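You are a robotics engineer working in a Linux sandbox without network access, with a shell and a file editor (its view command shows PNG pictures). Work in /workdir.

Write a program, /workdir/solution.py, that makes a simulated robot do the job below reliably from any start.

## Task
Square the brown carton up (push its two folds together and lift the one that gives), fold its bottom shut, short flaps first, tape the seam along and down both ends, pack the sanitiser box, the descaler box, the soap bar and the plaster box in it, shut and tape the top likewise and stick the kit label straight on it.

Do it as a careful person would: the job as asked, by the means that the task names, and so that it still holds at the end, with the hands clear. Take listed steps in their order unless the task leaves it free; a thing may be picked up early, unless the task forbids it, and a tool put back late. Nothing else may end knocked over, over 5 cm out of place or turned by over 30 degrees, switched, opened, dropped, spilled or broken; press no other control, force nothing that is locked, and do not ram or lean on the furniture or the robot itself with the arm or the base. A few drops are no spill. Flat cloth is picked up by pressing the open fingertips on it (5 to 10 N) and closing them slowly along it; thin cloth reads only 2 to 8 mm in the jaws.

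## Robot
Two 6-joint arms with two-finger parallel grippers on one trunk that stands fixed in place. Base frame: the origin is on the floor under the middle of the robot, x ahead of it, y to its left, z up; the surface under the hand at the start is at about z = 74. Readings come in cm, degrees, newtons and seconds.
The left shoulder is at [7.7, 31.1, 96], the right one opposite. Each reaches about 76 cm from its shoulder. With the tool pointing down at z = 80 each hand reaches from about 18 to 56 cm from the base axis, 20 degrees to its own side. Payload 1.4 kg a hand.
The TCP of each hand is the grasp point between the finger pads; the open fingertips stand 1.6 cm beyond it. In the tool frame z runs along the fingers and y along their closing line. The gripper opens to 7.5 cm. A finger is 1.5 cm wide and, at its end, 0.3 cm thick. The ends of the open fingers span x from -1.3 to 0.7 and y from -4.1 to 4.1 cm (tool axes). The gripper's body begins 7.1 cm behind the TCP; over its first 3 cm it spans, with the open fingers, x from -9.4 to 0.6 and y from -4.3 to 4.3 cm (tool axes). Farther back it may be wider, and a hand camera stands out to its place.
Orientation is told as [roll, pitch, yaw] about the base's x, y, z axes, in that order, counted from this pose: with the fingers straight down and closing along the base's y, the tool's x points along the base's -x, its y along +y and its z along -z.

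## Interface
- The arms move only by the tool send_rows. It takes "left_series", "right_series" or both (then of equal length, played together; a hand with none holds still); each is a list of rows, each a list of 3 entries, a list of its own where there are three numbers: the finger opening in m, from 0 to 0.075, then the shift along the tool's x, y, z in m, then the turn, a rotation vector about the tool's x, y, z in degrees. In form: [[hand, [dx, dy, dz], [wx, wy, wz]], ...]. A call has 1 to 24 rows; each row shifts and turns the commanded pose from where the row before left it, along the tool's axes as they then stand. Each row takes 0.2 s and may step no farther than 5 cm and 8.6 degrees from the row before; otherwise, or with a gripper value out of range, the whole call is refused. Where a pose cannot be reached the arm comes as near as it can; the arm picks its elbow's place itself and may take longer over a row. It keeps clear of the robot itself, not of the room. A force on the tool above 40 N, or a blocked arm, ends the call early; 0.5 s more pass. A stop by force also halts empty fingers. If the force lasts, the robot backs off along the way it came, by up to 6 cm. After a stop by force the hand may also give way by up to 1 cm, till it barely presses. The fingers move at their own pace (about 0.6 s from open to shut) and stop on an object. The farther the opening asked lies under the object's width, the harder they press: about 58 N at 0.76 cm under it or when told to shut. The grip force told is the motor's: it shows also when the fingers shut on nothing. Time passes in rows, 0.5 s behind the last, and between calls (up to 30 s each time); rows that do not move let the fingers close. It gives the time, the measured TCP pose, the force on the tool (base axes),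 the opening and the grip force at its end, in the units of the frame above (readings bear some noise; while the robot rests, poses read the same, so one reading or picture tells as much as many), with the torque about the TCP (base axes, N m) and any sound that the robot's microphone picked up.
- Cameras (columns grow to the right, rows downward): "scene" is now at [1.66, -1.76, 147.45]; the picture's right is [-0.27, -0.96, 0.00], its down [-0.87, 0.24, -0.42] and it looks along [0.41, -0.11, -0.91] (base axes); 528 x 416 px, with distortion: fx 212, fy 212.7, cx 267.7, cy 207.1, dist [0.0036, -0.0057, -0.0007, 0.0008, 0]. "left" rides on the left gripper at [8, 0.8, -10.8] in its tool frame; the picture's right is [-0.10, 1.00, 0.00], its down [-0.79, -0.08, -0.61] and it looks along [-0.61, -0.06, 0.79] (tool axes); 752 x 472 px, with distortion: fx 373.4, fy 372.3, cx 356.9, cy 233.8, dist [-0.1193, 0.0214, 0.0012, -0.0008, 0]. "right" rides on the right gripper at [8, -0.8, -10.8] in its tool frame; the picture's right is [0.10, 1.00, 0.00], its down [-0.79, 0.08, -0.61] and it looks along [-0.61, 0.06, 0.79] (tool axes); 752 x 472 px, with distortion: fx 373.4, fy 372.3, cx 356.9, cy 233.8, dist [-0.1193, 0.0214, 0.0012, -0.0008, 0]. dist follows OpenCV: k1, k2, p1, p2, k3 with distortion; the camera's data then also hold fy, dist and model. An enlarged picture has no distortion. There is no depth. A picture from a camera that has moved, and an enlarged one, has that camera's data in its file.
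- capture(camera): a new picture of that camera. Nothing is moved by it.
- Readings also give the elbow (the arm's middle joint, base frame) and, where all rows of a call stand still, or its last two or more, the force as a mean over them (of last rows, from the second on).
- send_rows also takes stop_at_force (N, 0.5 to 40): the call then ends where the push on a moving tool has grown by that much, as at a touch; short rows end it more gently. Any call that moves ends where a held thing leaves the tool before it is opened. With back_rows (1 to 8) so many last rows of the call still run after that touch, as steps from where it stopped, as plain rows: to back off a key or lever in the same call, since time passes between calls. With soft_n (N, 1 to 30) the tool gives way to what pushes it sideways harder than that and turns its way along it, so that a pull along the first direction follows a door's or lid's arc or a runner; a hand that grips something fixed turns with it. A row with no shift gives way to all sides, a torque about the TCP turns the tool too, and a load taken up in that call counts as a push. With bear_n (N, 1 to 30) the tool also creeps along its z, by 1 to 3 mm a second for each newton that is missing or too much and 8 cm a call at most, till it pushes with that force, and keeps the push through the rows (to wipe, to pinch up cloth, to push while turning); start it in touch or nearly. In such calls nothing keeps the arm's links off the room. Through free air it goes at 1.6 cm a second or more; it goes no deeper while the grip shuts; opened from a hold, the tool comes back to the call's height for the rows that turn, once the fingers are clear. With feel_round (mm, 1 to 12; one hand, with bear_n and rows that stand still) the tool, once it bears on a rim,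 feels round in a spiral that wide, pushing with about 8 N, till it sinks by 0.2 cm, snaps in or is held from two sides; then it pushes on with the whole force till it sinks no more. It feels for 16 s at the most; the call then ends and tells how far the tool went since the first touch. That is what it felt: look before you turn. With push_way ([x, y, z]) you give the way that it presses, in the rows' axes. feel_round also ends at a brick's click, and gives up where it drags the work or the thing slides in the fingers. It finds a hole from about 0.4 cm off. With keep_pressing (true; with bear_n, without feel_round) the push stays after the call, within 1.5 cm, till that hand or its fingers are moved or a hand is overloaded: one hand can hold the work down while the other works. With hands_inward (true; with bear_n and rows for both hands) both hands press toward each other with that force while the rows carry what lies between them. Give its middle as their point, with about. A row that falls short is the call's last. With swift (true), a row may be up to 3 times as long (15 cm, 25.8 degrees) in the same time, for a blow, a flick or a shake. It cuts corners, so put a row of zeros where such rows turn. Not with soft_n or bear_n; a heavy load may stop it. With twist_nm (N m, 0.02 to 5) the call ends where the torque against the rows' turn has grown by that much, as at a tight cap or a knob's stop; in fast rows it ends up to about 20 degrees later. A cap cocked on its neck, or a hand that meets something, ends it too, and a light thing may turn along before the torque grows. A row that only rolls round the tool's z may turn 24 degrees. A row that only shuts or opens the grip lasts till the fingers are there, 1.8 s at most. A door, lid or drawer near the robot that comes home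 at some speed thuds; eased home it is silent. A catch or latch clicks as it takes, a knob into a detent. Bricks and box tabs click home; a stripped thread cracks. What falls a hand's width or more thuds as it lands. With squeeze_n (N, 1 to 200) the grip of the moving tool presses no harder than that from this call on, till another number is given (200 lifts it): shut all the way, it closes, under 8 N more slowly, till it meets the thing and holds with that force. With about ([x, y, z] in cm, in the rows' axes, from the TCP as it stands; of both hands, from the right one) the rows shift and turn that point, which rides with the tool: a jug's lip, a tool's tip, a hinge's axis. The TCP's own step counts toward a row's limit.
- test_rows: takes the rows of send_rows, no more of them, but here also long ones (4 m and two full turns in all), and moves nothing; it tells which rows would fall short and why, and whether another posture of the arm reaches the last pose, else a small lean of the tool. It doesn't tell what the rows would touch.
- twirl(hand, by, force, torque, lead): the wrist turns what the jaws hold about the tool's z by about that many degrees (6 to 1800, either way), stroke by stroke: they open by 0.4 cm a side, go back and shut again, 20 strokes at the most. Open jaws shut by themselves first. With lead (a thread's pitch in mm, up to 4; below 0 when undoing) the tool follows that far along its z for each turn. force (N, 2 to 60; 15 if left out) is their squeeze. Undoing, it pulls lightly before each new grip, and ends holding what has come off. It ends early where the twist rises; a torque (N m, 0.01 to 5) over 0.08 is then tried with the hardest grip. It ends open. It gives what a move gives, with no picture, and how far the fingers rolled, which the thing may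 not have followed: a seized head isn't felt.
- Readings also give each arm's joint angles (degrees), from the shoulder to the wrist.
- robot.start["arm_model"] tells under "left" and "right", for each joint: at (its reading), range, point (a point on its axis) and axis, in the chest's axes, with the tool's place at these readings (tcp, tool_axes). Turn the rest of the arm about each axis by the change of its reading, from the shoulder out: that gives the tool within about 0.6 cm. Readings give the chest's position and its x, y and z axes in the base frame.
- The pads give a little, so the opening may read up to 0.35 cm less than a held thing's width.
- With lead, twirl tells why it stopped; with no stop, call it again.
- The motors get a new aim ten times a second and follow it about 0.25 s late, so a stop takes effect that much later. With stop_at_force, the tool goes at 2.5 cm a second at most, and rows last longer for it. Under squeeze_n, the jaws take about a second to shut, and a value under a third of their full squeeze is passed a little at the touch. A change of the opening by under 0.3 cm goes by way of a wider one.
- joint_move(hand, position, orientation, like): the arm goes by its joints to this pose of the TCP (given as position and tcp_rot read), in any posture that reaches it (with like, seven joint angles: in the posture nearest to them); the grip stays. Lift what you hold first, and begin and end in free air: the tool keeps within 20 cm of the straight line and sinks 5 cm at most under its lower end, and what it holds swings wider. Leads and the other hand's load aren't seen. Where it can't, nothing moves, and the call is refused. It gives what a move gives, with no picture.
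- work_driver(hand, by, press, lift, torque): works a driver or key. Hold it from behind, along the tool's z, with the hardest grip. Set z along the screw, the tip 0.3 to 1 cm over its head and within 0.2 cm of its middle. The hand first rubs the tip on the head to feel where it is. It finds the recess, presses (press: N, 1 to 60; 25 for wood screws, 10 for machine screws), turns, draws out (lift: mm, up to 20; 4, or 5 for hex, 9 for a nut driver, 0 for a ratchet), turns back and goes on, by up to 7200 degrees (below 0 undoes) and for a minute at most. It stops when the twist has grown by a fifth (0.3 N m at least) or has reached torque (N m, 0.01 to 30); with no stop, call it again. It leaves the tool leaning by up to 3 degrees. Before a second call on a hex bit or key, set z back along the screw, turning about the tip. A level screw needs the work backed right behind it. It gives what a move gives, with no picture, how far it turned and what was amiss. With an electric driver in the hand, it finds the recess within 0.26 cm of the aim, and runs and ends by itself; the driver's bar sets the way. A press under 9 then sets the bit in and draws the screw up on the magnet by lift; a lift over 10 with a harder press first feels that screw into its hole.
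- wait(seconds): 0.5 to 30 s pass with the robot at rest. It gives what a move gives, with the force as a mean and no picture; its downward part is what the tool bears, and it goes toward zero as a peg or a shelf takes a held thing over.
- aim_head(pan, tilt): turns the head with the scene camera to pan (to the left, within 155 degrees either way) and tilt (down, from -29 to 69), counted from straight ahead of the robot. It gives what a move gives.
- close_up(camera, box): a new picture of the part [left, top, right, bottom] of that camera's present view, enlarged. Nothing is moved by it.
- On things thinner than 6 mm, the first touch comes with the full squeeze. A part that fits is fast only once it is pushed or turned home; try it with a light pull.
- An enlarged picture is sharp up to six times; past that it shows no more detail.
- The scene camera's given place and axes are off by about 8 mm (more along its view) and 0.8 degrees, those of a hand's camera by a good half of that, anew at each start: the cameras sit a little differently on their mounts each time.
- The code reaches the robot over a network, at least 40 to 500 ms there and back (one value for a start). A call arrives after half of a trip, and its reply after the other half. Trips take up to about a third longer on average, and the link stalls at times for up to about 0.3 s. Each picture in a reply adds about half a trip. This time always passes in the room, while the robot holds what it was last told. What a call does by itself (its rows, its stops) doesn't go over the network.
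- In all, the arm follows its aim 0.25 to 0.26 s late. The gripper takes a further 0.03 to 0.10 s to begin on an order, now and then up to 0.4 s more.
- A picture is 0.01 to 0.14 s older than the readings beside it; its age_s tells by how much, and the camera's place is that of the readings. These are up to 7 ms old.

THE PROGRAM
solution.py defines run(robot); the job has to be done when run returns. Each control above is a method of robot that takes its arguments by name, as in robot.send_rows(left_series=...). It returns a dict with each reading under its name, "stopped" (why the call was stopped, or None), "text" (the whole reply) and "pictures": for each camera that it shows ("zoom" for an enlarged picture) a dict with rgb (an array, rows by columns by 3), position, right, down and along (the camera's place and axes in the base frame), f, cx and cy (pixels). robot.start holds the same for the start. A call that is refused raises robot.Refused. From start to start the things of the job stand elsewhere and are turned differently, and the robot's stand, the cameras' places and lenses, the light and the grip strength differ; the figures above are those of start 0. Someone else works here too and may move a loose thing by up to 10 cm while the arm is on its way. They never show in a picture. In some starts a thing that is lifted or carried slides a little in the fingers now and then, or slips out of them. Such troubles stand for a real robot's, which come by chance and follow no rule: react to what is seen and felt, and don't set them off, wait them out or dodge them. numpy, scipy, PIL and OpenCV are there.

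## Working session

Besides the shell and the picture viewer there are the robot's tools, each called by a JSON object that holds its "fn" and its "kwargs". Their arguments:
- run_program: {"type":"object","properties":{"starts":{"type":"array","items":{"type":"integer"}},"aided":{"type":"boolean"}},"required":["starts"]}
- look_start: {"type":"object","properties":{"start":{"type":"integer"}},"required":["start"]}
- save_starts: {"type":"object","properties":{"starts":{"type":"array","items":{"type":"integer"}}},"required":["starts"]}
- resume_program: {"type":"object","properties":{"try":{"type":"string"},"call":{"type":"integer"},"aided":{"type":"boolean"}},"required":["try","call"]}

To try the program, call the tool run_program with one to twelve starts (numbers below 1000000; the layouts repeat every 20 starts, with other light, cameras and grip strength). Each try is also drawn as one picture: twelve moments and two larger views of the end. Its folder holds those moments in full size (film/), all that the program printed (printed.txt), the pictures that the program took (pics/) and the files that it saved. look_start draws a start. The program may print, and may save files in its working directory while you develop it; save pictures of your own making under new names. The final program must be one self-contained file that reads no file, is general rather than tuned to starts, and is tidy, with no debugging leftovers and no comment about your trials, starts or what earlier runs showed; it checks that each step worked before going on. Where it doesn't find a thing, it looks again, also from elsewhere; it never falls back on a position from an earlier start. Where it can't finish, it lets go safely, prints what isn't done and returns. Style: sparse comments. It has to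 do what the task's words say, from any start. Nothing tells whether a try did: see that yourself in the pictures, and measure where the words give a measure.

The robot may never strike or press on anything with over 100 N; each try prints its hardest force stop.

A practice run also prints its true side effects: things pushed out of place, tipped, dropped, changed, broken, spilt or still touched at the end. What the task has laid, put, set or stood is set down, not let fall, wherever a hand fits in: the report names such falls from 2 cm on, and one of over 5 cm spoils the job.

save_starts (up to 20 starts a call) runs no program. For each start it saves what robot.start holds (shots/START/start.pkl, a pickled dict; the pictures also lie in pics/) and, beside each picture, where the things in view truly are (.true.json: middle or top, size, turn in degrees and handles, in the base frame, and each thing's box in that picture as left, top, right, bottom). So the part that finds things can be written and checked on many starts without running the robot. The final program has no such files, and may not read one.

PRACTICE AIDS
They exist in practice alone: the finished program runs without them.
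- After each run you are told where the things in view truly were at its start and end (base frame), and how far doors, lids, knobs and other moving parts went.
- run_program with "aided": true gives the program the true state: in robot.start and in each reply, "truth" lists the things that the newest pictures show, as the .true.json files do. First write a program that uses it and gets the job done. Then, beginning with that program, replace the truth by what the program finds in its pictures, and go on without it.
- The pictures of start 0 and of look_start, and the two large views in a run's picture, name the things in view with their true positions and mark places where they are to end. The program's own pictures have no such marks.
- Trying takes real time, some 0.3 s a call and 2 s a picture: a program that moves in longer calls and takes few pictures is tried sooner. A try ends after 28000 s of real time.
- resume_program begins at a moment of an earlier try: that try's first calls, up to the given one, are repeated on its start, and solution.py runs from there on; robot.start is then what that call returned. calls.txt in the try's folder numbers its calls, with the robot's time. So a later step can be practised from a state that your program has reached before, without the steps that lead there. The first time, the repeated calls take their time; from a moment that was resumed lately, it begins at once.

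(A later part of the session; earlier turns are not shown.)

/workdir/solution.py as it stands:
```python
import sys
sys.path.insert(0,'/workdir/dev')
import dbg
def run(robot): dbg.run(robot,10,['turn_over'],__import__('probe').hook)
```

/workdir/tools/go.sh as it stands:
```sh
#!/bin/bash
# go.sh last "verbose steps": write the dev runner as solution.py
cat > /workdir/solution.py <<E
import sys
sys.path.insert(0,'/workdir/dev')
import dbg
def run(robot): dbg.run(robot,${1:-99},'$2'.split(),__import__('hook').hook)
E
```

```bash
cd /workdir; cat src/h_flaps.py src/i_tape.py
```

```text
# ---------------------------------------------------------------- flaps

class Flap:
    """A flap at the carton's upper end, about one point of its hinge."""

    def __init__(self, carton, side, shift=0.0):
        across, sign = Rz(carton.corner) @ carton.u, 1 if side in (PORT, FAR) else -1
        self.along, offset, drop = (carton.u, SHORT * across, 0) if side % 2 else (across, LONG * carton.u, 0.35)
        self.inward = sign * Rz(-90 if side % 2 else 90) @ self.along
        self.hinge = carton(0, 0, carton.rim - drop) + shift * self.along + sign * offset

    def out(self, angle):
        return self.inward * sin(angle) + Z * cos(angle)

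    def normal(self, angle):
        return self.out(angle + 90)

    def point(self, angle, r, gap=0.0):
        return self.hinge + r * self.out(angle) - gap * self.normal(angle)

    def angle(self, fingertip):
        inward, up = (fingertip - self.hinge) @ self.inward, fingertip[2] - self.hinge[2]
        return np.degrees(np.arctan2(inward, up) + np.arcsin(0.5 / max(1, np.hypot(inward, up))))

    def pinch(self, slant, angle, back=0.0, force=ZERO, grip=None, facing=1):
        R = frame(self.along * sin(slant) - self.out(angle) * cos(slant), -facing * self.along)
        p = self.point(angle, 4.6 + back / 3) - back * R[:, 2]
        return Way(p, R, force, np.cross(self.hinge - p, force), grip)

    def approach(self, axes, angle):
        return [tip(self.point(angle, r, 3), axes(angle), grip=0) for r in (9, 5.3)]

    def stroke(self, axes, start, end):
        return self.approach(axes, start) + [tip(self.point(a, 5.3), axes(a)) for a in np.linspace(start, end, 5)]

    def retreat(self, axes, angle):
        path = ((90, 5.3, 0.5), (75, 5.3, 1.5), (45, 5.3, 3.5), (20, 8, 3)) if angle >= 90 else ((0, 5.3, 2), (-10, 8, 3))
        return [tip(self.point(*at), axes(at[0])) for at in path]


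def leaning(along, azimuth, first, last=None):
    """Tool axes for each angle of a flap, with the lean going from a first to a last one."""
    return lambda angle: lean(Rz(azimuth) @ along, np.interp(angle, (10, 70), (first, last or first)), -along)


def steady(R):
    return lambda angle: R


class Folder(Squarer):
    """Folds the flaps of the standing carton, and moves it or turns it over."""

    SHUT = 77
    SLANTS = (0, 0.55), (0.25, 0.5), (0.4, 0.4), (0.5, 0.3), (0.25, 0.9), (0.8, 0.6), (0.8, 1.2), (1.4, 1.4)

    def true_up(self):
        """Takes both long flaps and pushes the two folds together, far past square: the walls spring back."""
        self.park()
        ranges, corners = {PORT: (-60, 0), STARBOARD: (-20, 10)}, (40, 55, 70, 85, 100)
        carton = self.see_carton(flaps=ranges, corners=corners)
        if abs(carton.corner - 90) < 5:
            return
        sides, bends, end = {LEFT: PORT, RIGHT: STARBOARD}, {LEFT: -25, RIGHT: -10}, 138 if carton.corner < 90 else 62
        shifts = {LEFT: 1, RIGHT: -7}

        def way(name, slant, place, corner, effort=0.0, back=0.0, grip=None):
            flaps = {hand: Flap(carton.changed(place, corner), sides[hand], shifts[hand]) for hand in HANDS}
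            push = effort * unit(flaps[OTHER[name]].hinge - flaps[name].hinge)
            angle = carton.flaps[sides[name]] if place is carton else bends[name]
            return flaps[name].pinch(slant, angle, back, push, grip)
        first, last = (carton, carton.corner), (self.spot, 90)
        stations = [(carton.toward(self.spot, t), carton.corner + t * (end - carton.corner), 6.5 * t * (end > 90))
                    for t in np.linspace(0.2, 1, 5)]
        slants = {name: self.choose(name, options, lambda slant: [
            way(name, slant, *station) for station in ((*first, 0, 7), first, *stations[::2], (*last, 0, 7))],
            ('carton', 'arm')) for name, options in ((LEFT, (50, 60, 40)), (RIGHT, (0, 15, -15, 30)))}

        def both(*stations, **options):
            self.move(**{name: [way(name, slants[name], *station) for station in stations] for name in HANDS}, **options)
        for name in HANDS:
            self.travel(name, way(name, slants[name], *first, 0, 7, 4))
        self.confirm_carton()
        both(first, step=2)
        self.settle(*HANDS)
        both((*first, 0, 0, 0), hold=3, squeeze_n=200)
        both(*stations, step=1, hold=1)
        self.call('wait', seconds=5)
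        both((self.spot, (end + 90) / 2), last, step=1, hold=1)
        both((*last, 0, 0, 4), hold=3)
        both((*last, 0, 7), step=2)
        self.keep(carton.changed(self.spot, 90))
        self.park()
        if abs(self.see_carton(flaps=ranges, corners=corners).corner - 90) > 7:
            raise Trouble('the carton has not come square')

    def see_standing(self, **options):
        """Sees the carton, and first brings it back if it has left its spot."""
        self.park()
        for _ in range(3):
            carton = self.see_carton(**options)
            if norm(carton.o - self.spot.o) < 3.5 and abs(wrap(carton.yaw - self.spot.yaw)) < 9:
                return carton
            upright = [side for side in (PORT, FAR, STARBOARD) if abs(carton.flaps[side]) < 35]
            if upright:
                self.drag(upright)
            else:
                self.carry()
        raise Trouble('the carton does not stay on its spot')

    def drag(self, sides):
        """Slides the carton onto its spot by one of these flaps."""
        carton = self.carton

        def ways(side, slant, facing):
            flaps = [Flap(carton.changed(carton.toward(self.spot, t)), side) for t in (0, 0, 0.25, 0.5, 0.75, 1, 1)]
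            return [flap.pinch(slant, carton.flaps[side], back, grip=grip, facing=facing)
                    for flap, back, grip in zip(flaps, (7, 0, 0, 0, 0, 0, 7), (4, 4, 0, 0, 0, 0, 4))]
        name, *grasp = max(itertools.product(HANDS, sides, (0, 20, -20, 40, -40, 55), (1, -1)),
                           key=lambda option: self.ease(option[0], ways(*option[1:]), ('carton', 'arm')))
        before, first, *carried, after = ways(*grasp)
        self.travel(name, before)
        self.confirm_carton()
        self.go(name, first, step=2)
        self.settle(name)
        self.set_grip(name, 0, squeeze_n=200)
        self.go(name, [raised(way, 0.4) for way in carried], step=1.2, hold=2)
        self.set_grip(name, 4)
        self.go(name, after, step=2)
        self.keep(carton.changed(self.spot))
        self.park(name)

    def carry(self, turn=0):
        """Lifts the carton between two fingertips and sets it on its spot; spinning them turns it upright."""
        carton, spot = self.carton, self.spot
        centre = carton.middle + 1.15 * carton.axes[:, 2] * (-1 if carton.stance == INVERTED else 1)
        start, height = Place(centre, carton.yaw), centre[2] - TABLE
        rolls = np.linspace(-0.545 * turn, 0.545 * turn, 1 + abs(turn) // 45)
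        high, low = (17, 6) if turn else (height + 2, height - 0.3)
        path = [(start, high, roll) for roll in rolls] + [(start.toward(spot, t), high - 1, rolls[-1]) for t in (0.5, 1)]
        first, last = (start, height, rolls[0]), (spot, low, rolls[-1])
        steer = {name: ZERO for name in HANDS}

        def way(name, slant, place, z, roll, force=7.5, gap=0.0):
            arm = self.hands[name].arm
            point, inward = place(0, -arm.side * (7.35 + gap), z), arm.side * place.v
            R = frame(inward + slant[0] * place.u - slant[1] * Z, -X)
            for _ in range(4):
                R = R @ Rz(arm.side * (roll - arm.solve(point - 1.4 * R[:, 2], R)[0][5]))
            return tip(point, R, force * inward + (force > 0) * steer[name], 0)
        slants = {name: self.choose(name, self.SLANTS, lambda slant: [
            way(name, slant, place, z, 0.95 * roll, 0, gap) for place, z, roll in (first, *path, last)
            for gap in (0, 4)], ('carton', 'arm'))
            for name in HANDS}

        def both(*stations, **options):
            self.move(**{name: [way(name, slants[name], *station) for station in stations] for name in HANDS}, **options)

        def level():
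            """Two soft arms that press on each other slide apart unless each is pushed back in line."""
            for name, hand in self.hands.items():
                lag = hand.goal.p - hand.p
                steer[name] = np.clip(0.7 * steer[name] + 0.9 * (lag - (lag @ carton.v) * carton.v), -3.5, 3.5)
        for name in HANDS:
            self.travel(name, way(name, slants[name], start, height + 4, rolls[0], 0, 6))
        self.confirm_carton()
        both((*first, 0, 3), step=2)
        self.settle(*HANDS)
        both((*first, 0), step=1)
        both(first, step=0.7, hold=2)
        self.rescue = lambda: self.move(step=1, **{name: Way(vec(*hand.p[:2], TABLE + 10.5), force=hand.goal.force)
                                                  for name, hand in self.hands.items()})
        for station in ((start, (height + high) / 2, rolls[0]), path[0], *path, last):
            both(station, step=2 if station[1] == high else 1)
            level()
        self.rescue = None
        both((*last, 0), step=1)
        both((*last, 0, 4), (spot, low + 5, rolls[-1], 0, 6.5), step=1.5)
        self.keep(Carton(UPRIGHT, (*spot.o[:2], spot.yaw, 90, 0, 0, 0, 0)) if turn else carton.changed(spot))
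        self.park()

    def turn_over(self):
        turns = {INVERTED: 180, FACING: 90, AVERTED: -90, UPRIGHT: 0}
        self.park()
        for _ in range(3):
            guesses = [Carton(stance, (*self.carton.values[:3], 90, *[90 * (stance == INVERTED)] * 4)) for stance in turns]
            stance = self.see_carton(*guesses, by_tape=True).stance
            if stance == UPRIGHT:
                return
            self.carry(turns[stance])
        raise Trouble('the carton has not turned over')

    @contextlib.contextmanager
    def holding(self, name, side, bent):
        """Holds the carton by one flap, and gives the way that does so against a force."""
        flap, angle = Flap(self.carton, side, 2 if side == PORT else -1), self.carton.flaps[side]
        pinch, slants = flap.pinch, (40, 50, 60) if side == PORT else (20, 30, 40, 50)
        slant = self.choose(name, slants, lambda slant: [pinch(slant, angle, 7), pinch(slant, bent)], ('carton', 'arm'))
        self.travel(name, pinch(slant, angle, 7, grip=4))
        self.confirm_carton()
        self.go(name, pinch(slant, angle), step=2)
        self.settle(name)
        self.set_grip(name, 0, squeeze_n=200)
        self.go(name, pinch(slant, bent, force=-5 * Z), step=1)
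        self.refit(self.carton.changed(flaps={side: bent}))
        yield lambda force: pinch(slant, bent, force=force - 5 * Z)
        self.park(OTHER[name])
        self.go(name, pinch(slant, bent))
        self.set_grip(name, 4)
        self.go(name, pinch(slant, bent, 7), step=2)
        self.park(name)

    def press(self, name, flap, axes, angle, end, force, brace, r=5.3):
        """Bends a flap stage by stage, harder where it lags, while the other hand takes up the push."""
        for _ in range(12):
            goal, way = min(angle + 24, end), min(90, angle + 14)
            point = flap.point(goal, np.interp(goal, (90, 130), (r, r - 1)), 0.5)
            self.move(step=0.6, **{name: tip(point, axes(goal), force * flap.normal(way)),
                                   OTHER[name]: brace(force * cos(way))})
            now = flap.angle(self.hands[name].fingertip)
            if now > end - 5 or 136 < now < angle + 1:
                return
            if now < min(angle + 10, end):
                force += 1.2
            angle = max(now, angle)
        if angle < end - 20:
            raise Trouble('a flap does not give')

    def fold(self, name, flap, options, start, end, hold, force=4.5, seconds=5):
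        axes = self.choose(name, options, lambda axes: flap.stroke(axes, start, end), ('carton', 'arm'))
        above, behind = flap.approach(axes, start)
        self.travel(name, above)
        self.go(name, behind, step=2)
        self.settle(name)
        self.go(name, tip(flap.point(start, 5.3, 0.5), axes(start)), step=1)
        self.press(name, flap, axes, start if start < -25 else max(0, start), end, force,
                   lambda push: hold(-push * flap.inward))
        self.call('wait', seconds=seconds)
        self.go(name, flap.retreat(axes, end), step=1.5)

    def splay(self):
        """Bends the near flap outward, to make room for the hand in the carton."""
        ranges = {NEAR: (-90, 10), FAR: (-15, 15)}
        carton = self.see_standing(flaps=ranges)
        if carton.flaps[NEAR] < -55:
            return
        with self.holding(RIGHT, FAR, 0) as hold:
            flap = Flap(self.carton, NEAR, 1)
            flap.inward = -flap.inward
            options = [leaning(-carton.v, 0, angle) for angle in (20, 30, 40, 48)]
            self.fold(LEFT, flap, options, -carton.flaps[NEAR], 110,
                      lambda force: hold(force / 2 - 4 * Z))
            self.keep(self.carton.changed(flaps={NEAR: -72}))
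        if self.see_carton(flaps=ranges).flaps[NEAR] > -55:
            raise Trouble('the near flap has not bent outward')

    def start_near_flap(self):
        """Bends the near flap halfway in; from then on it keeps the walls square."""
        ranges = {NEAR: (-90, 90), PORT: (-50, 10), FAR: (-15, 15)}
        carton = self.see_standing(flaps=ranges)
        angle, u = carton.flaps[NEAR], carton.u
        if angle > 30:
            return
        with self.holding(RIGHT, FAR, 0) as hold:
            if angle < -25:
                options = [steady(thin(Rz(azimuth) @ u, slant)) for slant, azimuth in ((52, -15), (58, -25), (58, -40), (62, -55))]
                self.fold(LEFT, Flap(self.carton, NEAR, 2), options, angle, 30, hold, force=3.5)
                self.keep(self.carton.changed(flaps={NEAR: 0}))
            self.fold(LEFT, Flap(self.carton, NEAR), [leaning(u, -15, 52, 40), leaning(u, -25, 55, 45)], -5, 125, hold)
            self.keep(self.carton.changed(flaps={NEAR: 70}))
        if self.see_carton(flaps=ranges).flaps[NEAR] < 30:
            raise Trouble('the near flap has not bent inward')

    def shut_short_flaps(self):
        """Bends both short flaps far down into the carton, so that they spring back no more than level."""
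        ranges = {NEAR: (55, 100), PORT: (-50, 10), FAR: (-15, 100)}
        carton = self.see_standing(flaps=ranges)
        far, u = carton.flaps[FAR], carton.u
        with self.holding(LEFT, PORT, -30 if carton.stance == INVERTED else -15) as hold:
            self.fold(RIGHT, Flap(self.carton, NEAR), [leaning(u, 15, 15)], 60, 150, hold, seconds=12)
            self.keep(self.carton.changed(flaps={NEAR: 88}))
            if far < self.SHUT:
                options = [leaning(u, azimuth, slant, 24) for slant, azimuth in ((30, 0), (38, 8), (45, 12), (52, 15))]
                self.fold(RIGHT, Flap(self.carton, FAR), options, far - 10, 150, hold, seconds=12)
                self.keep(self.carton.changed(flaps={FAR: 88}))
        if min(self.see_carton(flaps=ranges).flaps[[NEAR, FAR]]) < self.SHUT:
            raise Trouble('a short flap stands too high')

    def bend_long_flap(self, name):
        """Bends the long flap on this hand's side down, with the other hand against the opposite wall."""
        other, ranges = OTHER[name], {PORT: (-50, 80), STARBOARD: (-20, 80)}
        carton = self.see_standing(flaps=ranges)
        u, v, sides = carton.u, carton.v, {LEFT: PORT, RIGHT: STARBOARD}
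        flap, opposite = Flap(carton, sides[name], -2), Flap(carton, sides[other], -2)
        start = carton.flaps[sides[name]] - 10
        if start > 28:
            return
        options = {LEFT: [frame(-k * v + j * u - Z, -u) for k, j in ((0.6, 0.7), (0.7, 1), (0.9, 1.3))],
                   RIGHT: [frame(0.6 * v + 0.25 * u - Z, -X)]}

        def wall(R, force=0.0, gap=0.6, z=-1.2):
            return tip(opposite.point(0, z, gap), R, force * opposite.inward, 0)
        axes = self.choose(name, map(steady, options[name]), lambda axes: flap.stroke(axes, start, 90), ('carton', 'arm'))
        R = self.choose(other, options[other], lambda R: [wall(R, 0, 5, 7), wall(R)], ('carton', 'arm'))
        above, behind = flap.approach(axes, start)
        self.travel(name, above)
        self.travel(other, wall(R, 0, 6, 8))
        self.confirm_carton()
        self.move(step=2, **{name: behind, other: wall(R, 0, 4)})
        self.settle(*HANDS)
        self.move(step=1, **{name: tip(flap.point(start, 5.3, 0.5), axes(0)), other: wall(R)})
        self.press(name, flap, axes, start + 15, 90, 6.5, lambda push: wall(R, push), r=5.8)
        self.call('wait', seconds=3)
        self.move(step=1.5, **{name: flap.retreat(axes, 90), other: [wall(R, 0, 4)] * 3 + [wall(R, 0, 6, 7)]})
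        self.keep(carton.changed(flaps={sides[name]: 52}))
        self.park()
        if self.see_carton(flaps=ranges).flaps[sides[name]] < 38:
            raise Trouble('a long flap has not bent down')


# ---------------------------------------------------------------- taping

class Grasp(namedtuple('Grasp', 'p R')):
    """The tool's pose in the axes of the gun that it holds."""

    WEIGHT = 4.5 * Z

    def lying(self, place, z=0.0, load=0, grip=None):
        return Way(place(0, 0, GUN_HEIGHT + z) + place.R @ self.p, place.R @ self.R, load * self.WEIGHT,
                   load * np.cross(7 * place.u, self.WEIGHT), grip)

    def rolling(self, roller, along, pitch, force=ZERO):
        """The way that has the roller at a point, with the gun pitched down ahead by this angle."""
        axes = frame(np.cross(along, Z), along * cos(pitch) - Z * sin(pitch))
        arm = axes @ (GUN_ROLLER - self.p)
        return Way(roller - arm, axes @ self.R, force + self.WEIGHT,
                   np.cross(arm, force) + np.cross(6 * axes[:, 0], self.WEIGHT))

    def points(self, hand, points):
        """Where points of the gun are, by the hand's readings."""
        return hand.p + (points - self.p) @ self.R @ hand.R.T

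    def balls(self):
        balls = np.array([(-3.5, 0, 0, 2), (1, 0, 0, 2), (12.7, 2.6, 0, 5.6), (19, -0.5, 0, 3), (23, -2.5, 0, 2.6)])
        return np.c_[(balls[:, :3] - self.p) @ self.R, balls[:, 3]]


SHIFTING = Grasp(vec(2, 0, -0.7), lean(X, 10, -X))
TAPING = Grasp(vec(4, 0, -0.7), lean(X, 25, X))


class Taper(Folder):
    """Tapes the seam with the gun in the right hand, while the left one holds the long flaps down."""

    STEEP, SHALLOW, PUSH = 70, 44, 5.3

    def __init__(self, robot):
        super().__init__(robot)
        self.home = None

    def gun_ease(self, place, grasp):
        ways = [grasp.lying(place, z, grip=5) for z in (0, 10 if grasp is TAPING else 6)]
        return self.ease(RIGHT, ways, ('table', 'gun', 'arm'))

    def choose_rest(self):
        """A place for the gun from which it can be taken the right way round for taping."""
        zone = [self.spot.block((-14, 17), (-13, 10), (0, 9))]

        def free(place):
            outline = np.vstack([place.outline((-6.2, 7), (-1.5, 1.5), 3), place.outline((7, 24.6), (-4.6, 8), 3)])
            return min(gaps(np.c_[outline, np.zeros(len(outline))], zone).min(), self.gap(outline, ('gun', 'stand')) - 2,
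                       self.inside(place(2, 0)) - 3, 3) - 0.1 * norm(place.o - self.gun.o) - 0.02 * place.yaw
        places = [Place((x, y), yaw) for x in range(26, 51, 3) for y in range(-72, -41, 3) for yaw in range(20, 101, 10)]
        return max(sorted(places, key=free)[-250:], key=lambda place: 3 * free(place) + min(
            10, self.gun_ease(place, SHIFTING), self.gun_ease(place, TAPING)))

    def take_gun(self, grasp, height):
        gun = self.gun
        self.travel(RIGHT, grasp.lying(gun, 8, grip=5))
        self.confirm('tape gun', find_gun, gun, vec(20, 20, 0))
        self.move(right=grasp.lying(gun, 5))
        self.settle(RIGHT)
        self.move(right=grasp.lying(gun), step=1.5)
        self.settle(RIGHT)
        self.set_grip(RIGHT, 0, squeeze_n=200)
        if not 1.7 < self.right.opening < 2.8:
            raise Trouble("the gun's handle is not in the jaws")
        del self.things['gun']
        self.loads[RIGHT] = grasp.balls()
        self.rescue = lambda: self.put_gun(grasp, gun)
        self.move(right=grasp.lying(gun, height, 1), step=1.5, hold=1)

    def put_gun(self, grasp, place):
        if self.right.opening > 1.2:
            height = np.clip(self.right.goal.p[2] - grasp.lying(place).p[2], 3, 12)
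            self.travel(RIGHT, grasp.lying(place, height, 1), ('table',) * int(height < 5), step=2)
            self.move(right=grasp.lying(place, 2, 1), step=1.5)
            self.settle(RIGHT)
            self.move(right=[grasp.lying(place, 0, 1), grasp.lying(place)], step=0.7, hold=1)
            self.set_grip(RIGHT, 5)
            self.move(right=grasp.lying(place, 8))
        self.rescue, self.loads[RIGHT] = None, self.loads[RIGHT][:0]
        self.keep_gun(place)
        self.park(RIGHT)

    def shift_gun(self, place):
        self.take_gun(SHIFTING, 3)
        self.put_gun(SHIFTING, place)
        if norm(self.see_gun().o - place.o) > 2.5 or abs(wrap(self.gun.yaw - place.yaw)) > 12:
            raise Trouble('the gun does not lie where it should')

    def ready_gun(self):
        self.park()
        if self.gun_ease(self.see_gun(), TAPING) < 4:
            self.home = self.home or self.gun
            self.shift_gun(self.choose_rest())

    def return_gun(self):
        if self.home:
            self.park()
            self.see_gun()
            if norm(self.gun.o - self.home.o) > 2.5 or abs(wrap(self.gun.yaw - self.home.yaw)) > 12:
                self.shift_gun(self.home)

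    def hold_flaps(self):
        """Presses both long flaps shut, with one finger on each."""
        carton = self.carton

        def fingers(z, force=0.0, posture=None):
            a, turn, slant = posture or chosen
            way = Rz(turn) @ carton.u
            return tip(carton(a, 0, carton.top + 0.15 + z), lean(way, slant, -way), -force * Z, 6)
        chosen = self.choose(LEFT, ((-4, -15, 45), (-4, -22, 52), (-5.5, -28, 55)),
                             lambda posture: [fingers(z, 0, posture) for z in (0, 9)], ('carton', 'arm'))
        self.travel(LEFT, fingers(9))
        self.confirm_carton()
        self.move(left=fingers(6))
        self.settle(LEFT)
        self.move(left=[fingers(3, 3), fingers(0, 12), fingers(0, 17)], step=1, hold=2)
        self.keep(carton.changed(flaps=enumerate([90] * 4)))

    def change_hold(self):
        """Takes the left hand out of the gun's way, to the edge of its own flap."""
        carton = self.carton

        def finger(R, z, force=0.0):
            return tip(carton(1, 5, carton.top + z), R, -force * Z, 0)
        R = self.choose(LEFT, [frame(j * carton.u - k * carton.v - Z, -carton.u)
                               for k, j in ((0.8, 0.5), (1, 0.8), (1.3, 1.1))],
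                        lambda R: [finger(R, 0), finger(R, 4)], ('carton', 'arm'))
        p = self.left.goal.p
        self.move(left=[Way(p), Way(p + 2 * Z - carton.u), Way(p + 3 * Z + 6 * carton.v)], step=1.5)
        self.move(left=[finger(R, 3), finger(R, 0), finger(R, 0, 14)], step=1.5)

    def sight_gun(self, grasp):
        return grasp

    def run_tape(self):
        """Rolls a strip up the far wall, along the seam and down the near wall, and cuts it there."""
        carton, grasp, steep, shallow = self.carton, TAPING, self.STEEP, self.SHALLOW
        u = carton.u

        def at(a, z, pitch, force=ZERO):
            return grasp.rolling(carton(a, 0, carton.top + z), u, pitch, force)

        def roll(*ways, step=0.7, hold=0):
            self.move(right=ways, step=step, hold=hold)
            a, _, z = carton.local(grasp.points(self.right, GUN_ROLLER))
            return a, z - carton.top
        self.travel(RIGHT, at(15, 1, steep), step=2, hold=2)
        grasp = self.sight_gun(grasp)
        roll(at(14, -3, steep), at(13, -4.2, steep), step=1.5, hold=2)
        self.settle(RIGHT)
        self.sounds, push = '', self.PUSH
        far, _ = roll(at(11.65, -4.2, steep), at(11.65, -4.2, steep, -push * u), step=0.4, hold=3)
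        far = np.clip(far, 9.5, 14)
        roll(at(far, -4.2, steep, -push * u), step=0.4, hold=3)
        roll(at(far, -2.5, steep, -push * u), step=0.4)
        far = min(far, roll(at(far, -0.5, steep, -push * u), step=0.4)[0])
        a, _ = roll(at(far, 2, steep, -3 * u), step=0.4, hold=1)
        _, z = roll(at(min(a, far - 2.5), 1.3, steep, -6 * Z), step=0.5, hold=1)
        _, z = roll(at(far - 4.5, np.clip(z, -1, 3.5), steep, -6 * Z), step=0.5, hold=1)
        level = np.clip(z, -1, 3.5)
        self.change_hold()
        roll(at(far - 13, level, 55, -6 * Z))
        level = np.clip(roll(at(far - 19, level, shallow, -6 * Z))[1], -1, 3.5)
        if not any(roll(at(a, level, shallow, -5 * Z), hold=1)[1] < level - 0.7 for a in far - np.arange(19.7, 26, 0.7)):
            raise Trouble('the roller has not come to the near edge')
        near = far - 23.3
        roll(at(near, level - 1.3, shallow, 2 * u - 3 * Z), at(near, level - 2.5, shallow, push * u))
        roll(at(near, level - 6, shallow, push * u), step=0.5, hold=2)
        roll(at(near, level - 6, shallow + 10, push * u))
        roll(at(near - 2, level - 5, shallow + 6), step=1)
        roll(at(near - 3, 5, 60), step=1)

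    def tape(self):
        self.ready_gun()
        self.see_standing(flaps={PORT: (30, 90), STARBOARD: (30, 90)})
        gun = self.gun
        self.take_gun(TAPING, 12)
        self.hold_flaps()
        self.run_tape()
        self.move(left=[Way(self.left.goal.p), Way(self.left.goal.p + 6 * Z + 6 * self.carton.v)], step=1.5)
        self.park(LEFT)
        self.put_gun(TAPING, gun)
        self.see_carton()
```

```bash
cd /workdir; cat src/j_pack.py src/d_sight.py; cat tools/dry.py; cat tools/ed.py; cat tools/looks.py
```

```text
# ---------------------------------------------------------------- packing and labelling

def on_good(good, shift, slant, up=0.0, grip=None):
    return Way(good(shift, 0, good.floor + good.size[2] - 0.2 + up), lean(good.u, slant, -good.u), grip=grip)


class Packer(Taper):
    """Packs the goods two by two, and sticks the label on."""

    SLOTS = {'sanitiser box': (2.2, 1), 'descaler box': (2.6, -1), 'soap bar': (-5.9, -1), 'plaster box': (-6.1, 1)}

    def packing_grasp(self, good):
        """Each box is held at the end that will be nearer to the carton's middle."""
        return (1.5 - good.size[0] / 2, 10) if self.SLOTS[good.name][0] > 0 else (good.size[0] / 2 - 1.7, 6)

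    def good_ease(self, name, good, *grasp):
        return self.ease(name, [on_good(good, *grasp, up, 7) for up in (0, 7)], ('table', 'arm', good.name))

    def ends(self, good):
        return [Good(good.name, good.o, good.yaw + turn, good.floor) for turn in (0, 180)]

    def take_good(self, name, good, *grasp):
        hand = self.hands[name]
        self.travel(name, on_good(good, *grasp, 7, 7))
        self.confirm(good.name, lambda view: find_good(view, good.name, good.floor), good, vec(9, 9, 0))
        self.go(name, on_good(good, *grasp, 3), step=2)
        self.settle(name)
        self.go(name, on_good(good, *grasp), step=1)
        self.settle(name)
        self.set_grip(name, 0, squeeze_n=20)
        self.go(name, on_good(good, *grasp), hold=2)
        if abs(hand.opening - good.size[1] + 0.1) > 0.5:
            raise Trouble(f'the {good.name} is not in the jaws')
        way = on_good(good, *grasp)
        self.loads[name] = np.array([np.r_[(good.middle + a * good.u - way.p) @ way.R, 2.6] for a in (-2, 2)])
        del self.things[good.name]
        self.rescue = lambda: self.put_good(name, good, *grasp)
        self.go(name, on_good(good, *grasp, 7), step=2)

    def put_good(self, name, good, *grasp):
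        if self.hands[name].opening > 3:
            self.travel(name, on_good(good, *grasp, 7))
            self.go(name, on_good(good, *grasp, 2), step=2)
            self.settle(name)
            self.go(name, on_good(good, *grasp, -0.2), step=1, hold=1)
            self.set_grip(name, 7)
            self.go(name, on_good(good, *grasp, 7))
        self.rescue, self.loads[name] = None, self.loads[name][:0]
        self.keep_good(good)
        self.park(name)

    def packable(self, good):
        return max(self.good_ease(RIGHT, end, *self.packing_grasp(end)) for end in self.ends(good))

    def plan_relay(self, good):
        """How a hand best sets a box down nearer to where the right one can take it for packing."""
        def free(place):
            outline = place.outline((-4.5, 4.5), (-4.2, 4.2), 0.5)
            return min(self.room(outline, (good.name,)), self.inside(outline), 3)
        table = [Good(good.name, (x, y), yaw, 0) for x in range(22, 48, 3) for y in range(-46, 12, 3)
                 for yaw in range(-60, 91, 30)]
        places = [(min(4 * gap, self.packable(place)), place) for place in table for gap in [free(place)] if gap > 0.5]
        places += [(self.packable(place), place) for old in self.board if old.name not in self.things
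                   for place in [Good(good.name, old.o, old.yaw, BOARD)]]
        places = sorted(((min(worth, 9) - 0.04 * norm(place.o - good.o), place) for worth, place in places),
                        key=lambda pair: -pair[0])
        best = (-np.inf, None)
        for name in HANDS:
            grasps = [(min(9, self.good_ease(name, end, 0, slant)) - 0.04 * abs(slant), end, slant)
                      for slant in range(-40, 41, 10) for end in self.ends(good)]
            for taking, end, slant in sorted(grasps, key=lambda grasp: -grasp[0])[:3]:
                for worth, place in places:
                    if taking < 0 or min(taking, worth) <= best[0]:
                        break
                    for turned in self.ends(place):
                        putting = self.good_ease(name, turned, 0, slant)
                        if putting > 1 and min(taking, worth, putting) > best[0]:
                            best = (min(taking, worth, putting), (name, end, turned, slant))
        return best

    def bring_near(self, good):
        for _ in range(2):
            ease = self.packable(good)
            worth, relay = self.plan_relay(good) if ease < 5 else (ease, None)
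            if worth < ease + 2:
                break
            name, end, place, slant = relay
            self.take_good(name, end, 0, slant)
            self.put_good(name, place, 0, slant)
            good = self.see_good(good.name, place.floor)
        return good

    def packed(self, name):
        """Whether a box shows in the carton."""
        carton = self.carton
        view = self.look(carton.middle, vec(13, 13, 5))
        mouth = view.cover([cuboid(carton(0, 0, carton.rim), carton.R, vec(9.7, 6.7, 0))])
        return any(area > 6 for area, _ in view.blobs(view.tint(GOODS[name][0]) * mouth, TABLE + 3, 2.6))

    def pack(self, name):
        carton = self.see_standing()
        if name not in self.things and self.packed(name):
            return
        good = self.bring_near(self.see_good(name, self.goods[name].floor))
        shift, slant = self.packing_grasp(good)
        good = max(self.ends(good), key=lambda end: self.good_ease(RIGHT, end, shift, slant))
        a, row = self.SLOTS[name]
        entry = min(a, -2.5 - shift)

        def inside(a, aside, up):
            box = Good(name, carton(a, 3.1 * row * aside), carton.yaw, 0.8 + 0.4 * aside + up)
            way, tilt = on_good(box, shift, slant), rot((13 if a > 0 else 12) * row * aside * carton.u)
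            return Way(box.middle + tilt @ (way.p - box.middle), tilt @ way.R)
        self.take_good(RIGHT, good, shift, slant)
        self.travel(RIGHT, inside(entry, 0, 20))
        self.confirm_carton()
        self.move(right=inside(entry, 0, 17), step=2)
        self.settle(RIGHT)
        self.move(right=[inside(entry, 0, 7), inside(entry, 1, 4.3)], step=1)
        self.settle(RIGHT)
        self.move(right=[inside(entry, 1, 1), inside(a, 1, 1)], step=1, hold=1)
        self.move(right=inside(a, 1, -0.3), step=0.7, hold=1)
        self.rescue, self.loads[RIGHT] = None, self.loads[RIGHT][:0]
        self.set_grip(RIGHT, good.size[1] + 1.2)
        self.move(right=[inside(a, 1, 4.3), inside(entry, 0, 7)], step=1)
        self.move(right=inside(entry, 0, 19), step=2)
        self.park()
        self.see_carton()
        if not self.packed(name):
            raise Trouble(f'the {name} does not show in the carton')

    def stick_label(self):
        """The left hand lays the label beside the seam, and the right one presses it on."""
        carton = self.see_standing()
        feeder, row = self.see_label(), -3.6

        def pinch(place, a, b, z, pitch, side, grip=None):
            return tip(place(a, b, z), frame(place.u * cos(pitch) - Z * sin(pitch), side * place.v), grip=grip)
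        pitch, side = self.choose(LEFT, list(itertools.product((20, 26, 32, 40), (1, -1))), lambda option: [
            pinch(feeder, -9, 0, LABEL_HEIGHT, *option, 3), pinch(feeder, -3.2, 0, LABEL_HEIGHT, *option),
            pinch(carton, -3.2, row, carton.top + 1, option[0] + 8, option[1])], ('feeder', 'carton', 'arm'))
        self.travel(LEFT, pinch(feeder, -9, 0, LABEL_HEIGHT, pitch, side, 3), hold=1)
        self.settle(LEFT)
        self.move(left=pinch(feeder, -3.2, 0, LABEL_HEIGHT, pitch, side), step=1)
        self.settle(LEFT)
        self.set_grip(LEFT, 0, squeeze_n=200)
        self.move(left=[pinch(feeder, a, 0, LABEL_HEIGHT + z, pitch, side)
                        for a, z in ((-3.4, 1), (-4, 2.5), (-5, 4.5), (-7, 7.5))], step=0.7)

        def laying(a, z):
            return pinch(carton, a, row, carton.top + z, pitch + 8, side)

        def arc(angle):
            return laying(4.5 - 7.7 * cos(angle), 7.7 * sin(angle))
        self.travel(LEFT, laying(-3.2, 8.4))
        self.settle(LEFT)
        self.confirm_carton()
        self.move(left=raised(arc(35), 1.5), step=1.5)
        self.settle(LEFT)
        self.move(left=[arc(angle) for angle in (35, 25, 15, 7)], step=0.5, hold=1)

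        def finger(R, a, b, z, force=0.0):
            return tip(carton(a, row + b, carton.top + z), R, -force * Z, 0)

        def dab(a, b):
            self.move(right=[finger(R, a, b, 1.5), finger(R, a, b, 0), finger(R, a, b, 0, 5.5)], step=1, hold=2)

        def lift(by):
            self.move(right=[Way(self.right.goal.p), Way(self.right.goal.p + by * Z)], step=1.5)
        R = self.choose(RIGHT, [frame(k * carton.v + j * carton.u - Z, x) for k in (0.3, 0.6, 1) for j in (-0.3, 0, 0.3)
                                for x in (-carton.u, carton.u, -carton.v)],
                        lambda R: [finger(R, a, 0, z) for a in (3, 0) for z in (0, 4)], ('carton',))
        self.travel(RIGHT, finger(R, 2.5, 0, 4))
        self.settle(RIGHT)
        dab(2.5, 0)
        lift(1.5)
        dab(0, 0)
        self.set_grip(LEFT, 0.8)
        self.move(left=laying(-6, 1.2), step=0.5, hold=1)
        self.move(left=laying(-12, 5), step=1)
        self.park(LEFT)
        for spot in (-2, 0), (-3.7, 2), (-3.7, -2), (0, -2), (3.7, -2), (3.7, 2), (0, 2):
            lift(1.5)
            dab(*spot)
        lift(5)
        self.park()
        self.see_carton()


# ---------------------------------------------------------------- pictures

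# hue, its spread, least and most saturation, and a chroma that is enough under a highlight
CARD, TAPE, SLATE = (31, 13, 0.24, 0.58, 9), (29, 13, 0.58, 2, 9), (220, 40, 0.075, 0.5, 9)
RED, GREEN = (0, 14, 0.45, 2, 0.13), (140, 30, 0.33, 2, 0.1)
BLUE, ORANGE = (222, 22, 0.45, 2, 0.12), (24, 11, 0.56, 2, 0.36)
GREY = 0.42


def step(x, width):
    return np.clip(0.5 + x / width, 0, 1)


def cuboid(centre, R, half):
    return centre + np.array([(i, j, k) for i in (-1, 1) for j in (-1, 1) for k in (-1, 1)]) * half @ R.T


def climb(score, start, steps, rounds=2):
    """The nearby values with the highest score."""
    best = np.array(start, float)
    for k in range(rounds):
        simplex = best + np.vstack([0 * best, np.diag(steps) * (-0.5) ** k])
        best = optimize.minimize(lambda x: -score(x), best, method='Nelder-Mead',
                                 options={'initial_simplex': simplex, 'maxfev': 45 * len(best), 'xatol': 0.03,
                                          'fatol': np.inf}).x
    return best


def white_of(rgb):
    """The colour that grey has in a picture of a mostly grey room."""
    pixels = np.asarray(rgb, float).reshape(-1, 3)
    pixels = pixels[(pixels.min(axis=1) > 40) & (pixels.max(axis=1) < 245)]
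    light = pixels.mean(axis=1, keepdims=True)
    return np.median(pixels / light, axis=0) * np.median(light) / GREY


class View:
    """A picture, with its colour cast taken out and its camera's pose corrected for the mount."""

    def __init__(self, picture, mount=np.zeros(6), white=255.0):
        self.picture = picture
        self.rgb = cv2.GaussianBlur((np.asarray(picture['rgb']) / white).astype(np.float32), (0, 0), 0.7)
        self.hue, self.saturation, self.value = cv2.split(cv2.cvtColor(self.rgb, cv2.COLOR_RGB2HSV))
        self.light = np.log(self.rgb.mean(axis=2) + 0.03)
        self.clear = np.ones_like(self.light)
        self.size = vec(*self.light.shape[::-1])
        self.f, self.centre = picture['f'], vec(picture['cx'], picture['cy'])
        self.remount(mount)

    def remount(self, mount):
        axes = frame(vec(*self.picture['along']), vec(*self.picture['right']))
        self.eye, self.R = self.picture['position'] + axes @ mount[:3], axes @ rot(mount[3:])
        return self

    def project(self, points):
        local = (np.asarray(points, float) - self.eye) @ self.R
        return self.centre + self.f * local[..., :2] / np.maximum(local[..., 2:], 1)

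    def scale(self, point):
        """Pixels for each cm at this point."""
        return self.f / max(1, (point - self.eye) @ self.R[:, 2])

    def lift(self, pixels, z):
        """The points at this height that are seen at these pixels."""
        rays = ((np.asarray(pixels, float) - self.centre) / self.f) @ self.R[:, :2].T + self.R[:, 2]
        return self.eye + rays * (z - self.eye[2]) / rays[..., 2:]

    def box(self, points):
        """The part of the picture round these points, in the picture's own shape."""
        pixels = self.project(points)
        low, high = pixels.min(axis=0), pixels.max(axis=0)
        half = min(0.5, ((high - low) / self.size).max() / 2) * self.size
        middle = np.clip((low + high) / 2, half, self.size - half)
        return np.r_[middle - half, middle + half].round().astype(int).tolist()

    def tint(self, colour):
        hue, spread, least, most, chroma = colour
        strong = np.maximum(step(self.saturation - least, 0.08), step(self.saturation * self.value - chroma, 0.04))
        return (step(spread - abs(wrap(self.hue - hue)), 6) * strong * step(most - self.saturation, 0.08)
                * step(self.value - 0.07, 0.04)).astype(np.float32)

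    def sample(self, image, points):
        pixels = self.project(points)
        return ndimage.map_coordinates(image, [pixels[..., 1], pixels[..., 0]], order=1)

    def cover(self, solids):
        """The pixels that these convex solids, each given by its corners, take up."""
        canvas = np.zeros(self.light.shape, np.uint8)
        for corners in solids:
            hull = cv2.convexHull(np.clip(16 * self.project(corners), -1e6, 1e6).round().astype(np.int32))
            cv2.fillConvexPoly(canvas, hull, 1, shift=4)
        return canvas

    def hide(self, solids=(), balls=()):
        canvas = self.cover(solids)
        for ball in balls:
            cv2.circle(canvas, self.project(ball[:3]).astype(int).tolist(), int(ball[3] * self.scale(ball[:3])), 1, -1)
        self.clear[canvas > 0] = 0

    def total(self, image, solids):
        canvas = self.cover(solids)
        return cv2.mean(image, canvas)[0] * cv2.countNonZero(canvas)

    def share(self, mask, solids):
        """How much of what can be seen of these solids lies in the mask."""
        return self.total(mask * self.clear, solids) / max(1, self.total(self.clear, solids))

    def blobs(self, mask, z, join=0.5, thin=0.3):
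        """The patches of a mask, largest first, each as its area in cm2 and its pixels."""
        scale = self.scale(self.lift(self.size / 2, z))
        mask = (mask * self.clear > 0.5).astype(np.uint8)
        for operation, width in (cv2.MORPH_CLOSE, join), (cv2.MORPH_OPEN, thin):
            kernel = cv2.getStructuringElement(cv2.MORPH_ELLIPSE, (int(width * scale) | 1,) * 2)
            mask = cv2.morphologyEx(mask, operation, kernel)
        _, labels, stats, centres = cv2.connectedComponentsWithStats(mask)
        return [(stats[k, 4] / self.scale(self.lift(centres[k], z)) ** 2, np.argwhere(labels == k)[:, ::-1])
                for k in 1 + np.argsort(-stats[1:, 4])[:8]]

    def patch(self, pixels):
        """The mask of the hull of these pixels."""
        canvas = np.zeros_like(self.light)
        return cv2.fillConvexPoly(canvas, cv2.convexHull(pixels.astype(np.int32)), 1)

    def centred(self, solids_of, pose, pixels, z):
        """The pose (x, y, ...) shifted so that its solids lie over these pixels."""
        target = self.lift(pixels.mean(axis=0), z)
        pose = np.r_[target[:2], pose[2:]]
        moments = cv2.moments(self.cover(solids_of(pose)))
        if moments['m00']:
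            pose[:2] += (target - self.lift(vec(moments['m10'], moments['m01']) / moments['m00'], z))[:2]
        return pose

    def edges(self):
        """A function that tells how clear an edge runs through points along given ways, from 0 to 1."""
        scale = self.scale(self.lift(self.size / 2, TABLE + 8))
        smooth = cv2.GaussianBlur(self.light, (0, 0), 0.08 * scale)
        gy, gx = (scale * g for g in np.gradient(smooth))
        tensor = [cv2.GaussianBlur(g, (0, 0), 0.16 * scale) for g in (gx * gx, gx * gy, gy * gy)]
        tensor = np.dstack(tensor + [self.clear])

        def strength(points, ways):
            pixels = self.project(points)
            along = self.project(points + ways) - pixels
            length = np.linalg.norm(along, axis=1) + 1e-6
            c, s = along.T / length
            xx, xy, yy, clear = cv2.remap(tensor, pixels[None].astype(np.float32), None, cv2.INTER_LINEAR)[0].T
            across = np.sqrt(np.maximum(0, (xx - yy) * (s * s - c * c) - 4 * xy * s * c))
            return across / (across + 0.25), clear * length / scale
        return strength
# dry.py starts... : runs the whole plan with ideal arms and true places; prints tight spots
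import sys,pickle,os,json,glob,time,traceback,numpy as np
sys.path.insert(0,'/workdir/dev'); import dbg
S=dbg.load(); globals().update({k:v for k,v in S.__dict__.items() if not k.startswith('__')})
LAY=pickle.load(open('/workdir/dev/layouts.pkl','rb')); LAST=int(os.environ.get('LAST',99)); FIRST=int(os.environ.get('FIRST',0))
class Robot:
    Refused=RuntimeError
    def __init__(s,st): s.start=st
    def send_rows(s,left_series=None,right_series=None,**k):
        for g,d,w in (left_series or [])+(right_series or []): assert norm(d)<=.05 and norm(w)<=8.6 and 0<=g<=.075,(g,d,w)
        return dict(text='',stopped=None)
    def __getattr__(s,n): return lambda **k:dict(text='')
points=Grasp.points
class Dry(Packer):
    def survey(s):
        T=s.T; s.move(**{n:h.swing(s.PARK[n]) for n,h in s.hands.items()})
        y=T['C']['yaw']; s.keep(Carton(LYING,(*(vec(*T['C']['centre'])+7.17*Rz(y)@X)[:2],y,3.5,0,0,0,0)))
        g=T['red tape gun']; s.keep_gun(Place(g['handles'][0],g['yaw'])); l=T['kit label']; s.label=Place(l['centre'],l['yaw']+90); s.see_label()
        s.board=[s.keep_good(Good(n,T[n]['centre'],T[n]['yaw'],BOARD)) for n in GOODS]
        L=LAY[s.k]; s.edge=Place(*L['edge']); s.things['wall']=[Place((60,s.gun.o[1]-27),-90).block((0,30),(-80,80),(0,120))]
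        lf=Place(*L['leaflet']); ax=lf.R@Ry(22); s.things['leaflet']=[Block(lf.o+ax@vec(5,0,15),ax,vec(5,22.5,16))]
    def seek(s,what,find,half,last=None,views=()): return last
    def see_carton(s,*guesses,flaps=(),corners=(),by_tape=0):
        c=s.carton
        if s.stepname=='crack': c=c.changed(flaps={PORT:-25})
        return s.keep(c)
    def refit(s,c,flaps=()): return s.keep(c)
    def confirm(s,*a): pass
    def confirm_carton(s): pass
    def sight_gun(s,grasp,*a): return grasp
    def packed(s,n): return n not in s.things
    def take_good(s,n,good,*g): s.width=good.size[1]; super().take_good(n,good,*g)
    def take_gun(s,*a): s.width=2.17; super().take_gun(*a)
    def travel(s,n,way,skip=(),**o):
        s.skip=skip; super().travel(n,way,skip,**o); s.skip=None
    def play(s,plans,**o):
        super().play(plans,**o); s.rows+=len(next(iter(plans.values())))
        for n,pl in plans.items():
            h=s.hands[n]; w=pl[-1][0]; h.p,h.R=w.p,w.R; h.q=h.arm.solve(w.p,w.R)[0]; h.opening=max(w.grip,s.width if w.grip==0 and (len(s.loads[n]) or sys._getframe(3).f_code.co_name.startswith('take') or h.opening>1 and sys._getframe(2).f_code.co_name.startswith(('take','go'))) else 0)
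            if sys._getframe(2).f_code.co_name=='roll' and s.carton.local(points(TAPING,h,GUN_ROLLER))[0]<-11.5: h.p=h.p-Z
            qs,rooms=zip(*[h.arm.solve(e[0].p,e[0].R) for e in pl]); by=[f.name for f in traceback.extract_stack() if '/src/' in f.filename and f.name not in('move','go','play','insist','set_grip','both','roll')][-2:]
            def note(what,v): key=(s.stepname,'/'.join(b for b in by if b!=s.stepname),n[0],what); s.notes[key]=min(v,s.notes.get(key,99))
            if min(rooms)<1: note('room',min(rooms))
            keys=[k for k,b in s.things.items() for _ in b]+['arm']; g=s.clearance(n,qs,max(w.grip,h.opening))
            for k,v in zip(keys,g):
                trav=s.skip is not None and k not in s.skip
                if k=='stand' and v<0 or k=='arm' and v<-2.5 and len(plans)==1 or k not in('stand','arm') and v<((1.5 if k=='carton' else .5) if trav else -9 if k in('carton','table') or by[-1].startswith(('take','put','stick')) and k not in('wall','leaflet') else .3): note(k,v)
def make(k):
    s=Dry(Robot(pickle.load(open(f'/workdir/shots/{k}/start.pkl','rb')))); s.T,s.k,s.notes,s.skip,s.width,s.rows,s.stepname=LAY[k]['T'],k,{},None,0,0,''; return s
def one(k):
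    s=make(k); t0=time.time(); slides=[]; miss=0
    rel=[]; pg=s.put_good; s.put_good=lambda n,g,*a:(rel.append(f'{n[0]}{a[1]}:{g.o[0]:.0f},{g.o[1]:.0f}'),pg(n,g,*a))
    sl=s.slide; s.slide=lambda g:(slides.append((g.o[:2].round().tolist(),g.yaw)),sl(g))
    for i,step in enumerate([x for _,p in plan(s) for x in p][:LAST+1]):
        s.stepname=step[0].__name__
        if i==FIRST: s.notes={}
        try: step[0](*step[1:])
        except Trouble as t: print(k,'TROUBLE',i,s.stepname,t,[f.name for f in traceback.extract_tb(t.__traceback__)][1:-2]); break
    print(k,'spot',s.spot.o[:2],round(s.spot.yaw),'slides',len(slides),slides[:1],*rel,f'{time.time()-t0:.0f}s',*(['guessed',miss] if miss else []))
    if s.notes: print('    ','; '.join(f"{' '.join(filter(None,key))} {v:.1f}" for key,v in s.notes.items()))
if __name__=='__main__':
    for k in sys.argv[1:]: one(int(k))
def sub(f,old,new,n=1):
    f='/workdir/src/'+f+'.py' if '/' not in f else f
    s=open(f).read(); assert s.count(old)==n,(f,old,s.count(old)); open(f,'w').write(s.replace(old,new))
def span(f,a,b,new):
    f='/workdir/src/'+f+'.py' if '/' not in f else f
    s=open(f).read(); i=s.index(a); j=s.index(b,i) if b else len(s); open(f,'w').write(s[:i]+new+s[j:])
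# looks.py run cols k... : sheet of saved looks with the hidden parts tinted and the true/kept carton drawn
import sys; sys.path.insert(0,'/workdir/dev'); import dbg; S=dbg.load(); globals().update({k:v for k,v in S.__dict__.items() if not k.startswith('__')})
def show(ims,cols,w=None,name='a'):
    ims=[i if i.ndim==3 else np.dstack([i]*3) for i in ims]; ims=[i if i.dtype==np.uint8 else (np.clip(i,0,1)*255).astype(np.uint8) for i in ims]
    w=w or min(528,1400//cols); ims=[cv2.resize(i,(w,w*i.shape[0]//i.shape[1]),interpolation=cv2.INTER_AREA) for i in ims]; h=max(i.shape[0] for i in ims)
    A=np.zeros((h*((len(ims)+cols-1)//cols),w*cols,3),np.uint8)
    for n,i in enumerate(ims): A[n//cols*h:n//cols*h+i.shape[0],n%cols*w:n%cols*w+w]=i
    cv2.imwrite(f'/workdir/view/{name}.png',A[...,::-1])
def draw(v,c=None,tag='',col=(255,255,0)):
    im=(np.clip(v.rgb*1.2,0,1)*255).astype(np.uint8); im[...,2][v.clear==0]//=2
    if c:
        p,w=c.lines(v.eye,c.panels())
        for a,b in zip(v.project(p-w/4),v.project(p+w/4)): cv2.line(im,a.round().astype(int).tolist(),b.round().astype(int).tolist(),col,1)
    cv2.putText(im,tag,(5,24),0,.8,(255,0,0),2); return im
if __name__=='__main__':
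    Ls=dbg.read_looks(S,sys.argv[1]); ims=[]
    for k in sys.argv[3:]:
        bare=k.endswith('b'); k=int(k.rstrip('b')); k=k if k>0 else len(Ls)+1+k
        ims.append(draw(dbg.view_of(S,Ls[k-1]),None if bare else Ls[min(k,len(Ls)-1)]['carton'],f"{k} {Ls[k-1]['by']}"))
    show(ims,int(sys.argv[2]))
```

```bash
cd /workdir; tools/go.sh 23 "true_up turn_over"
```

```text
(no output)
```

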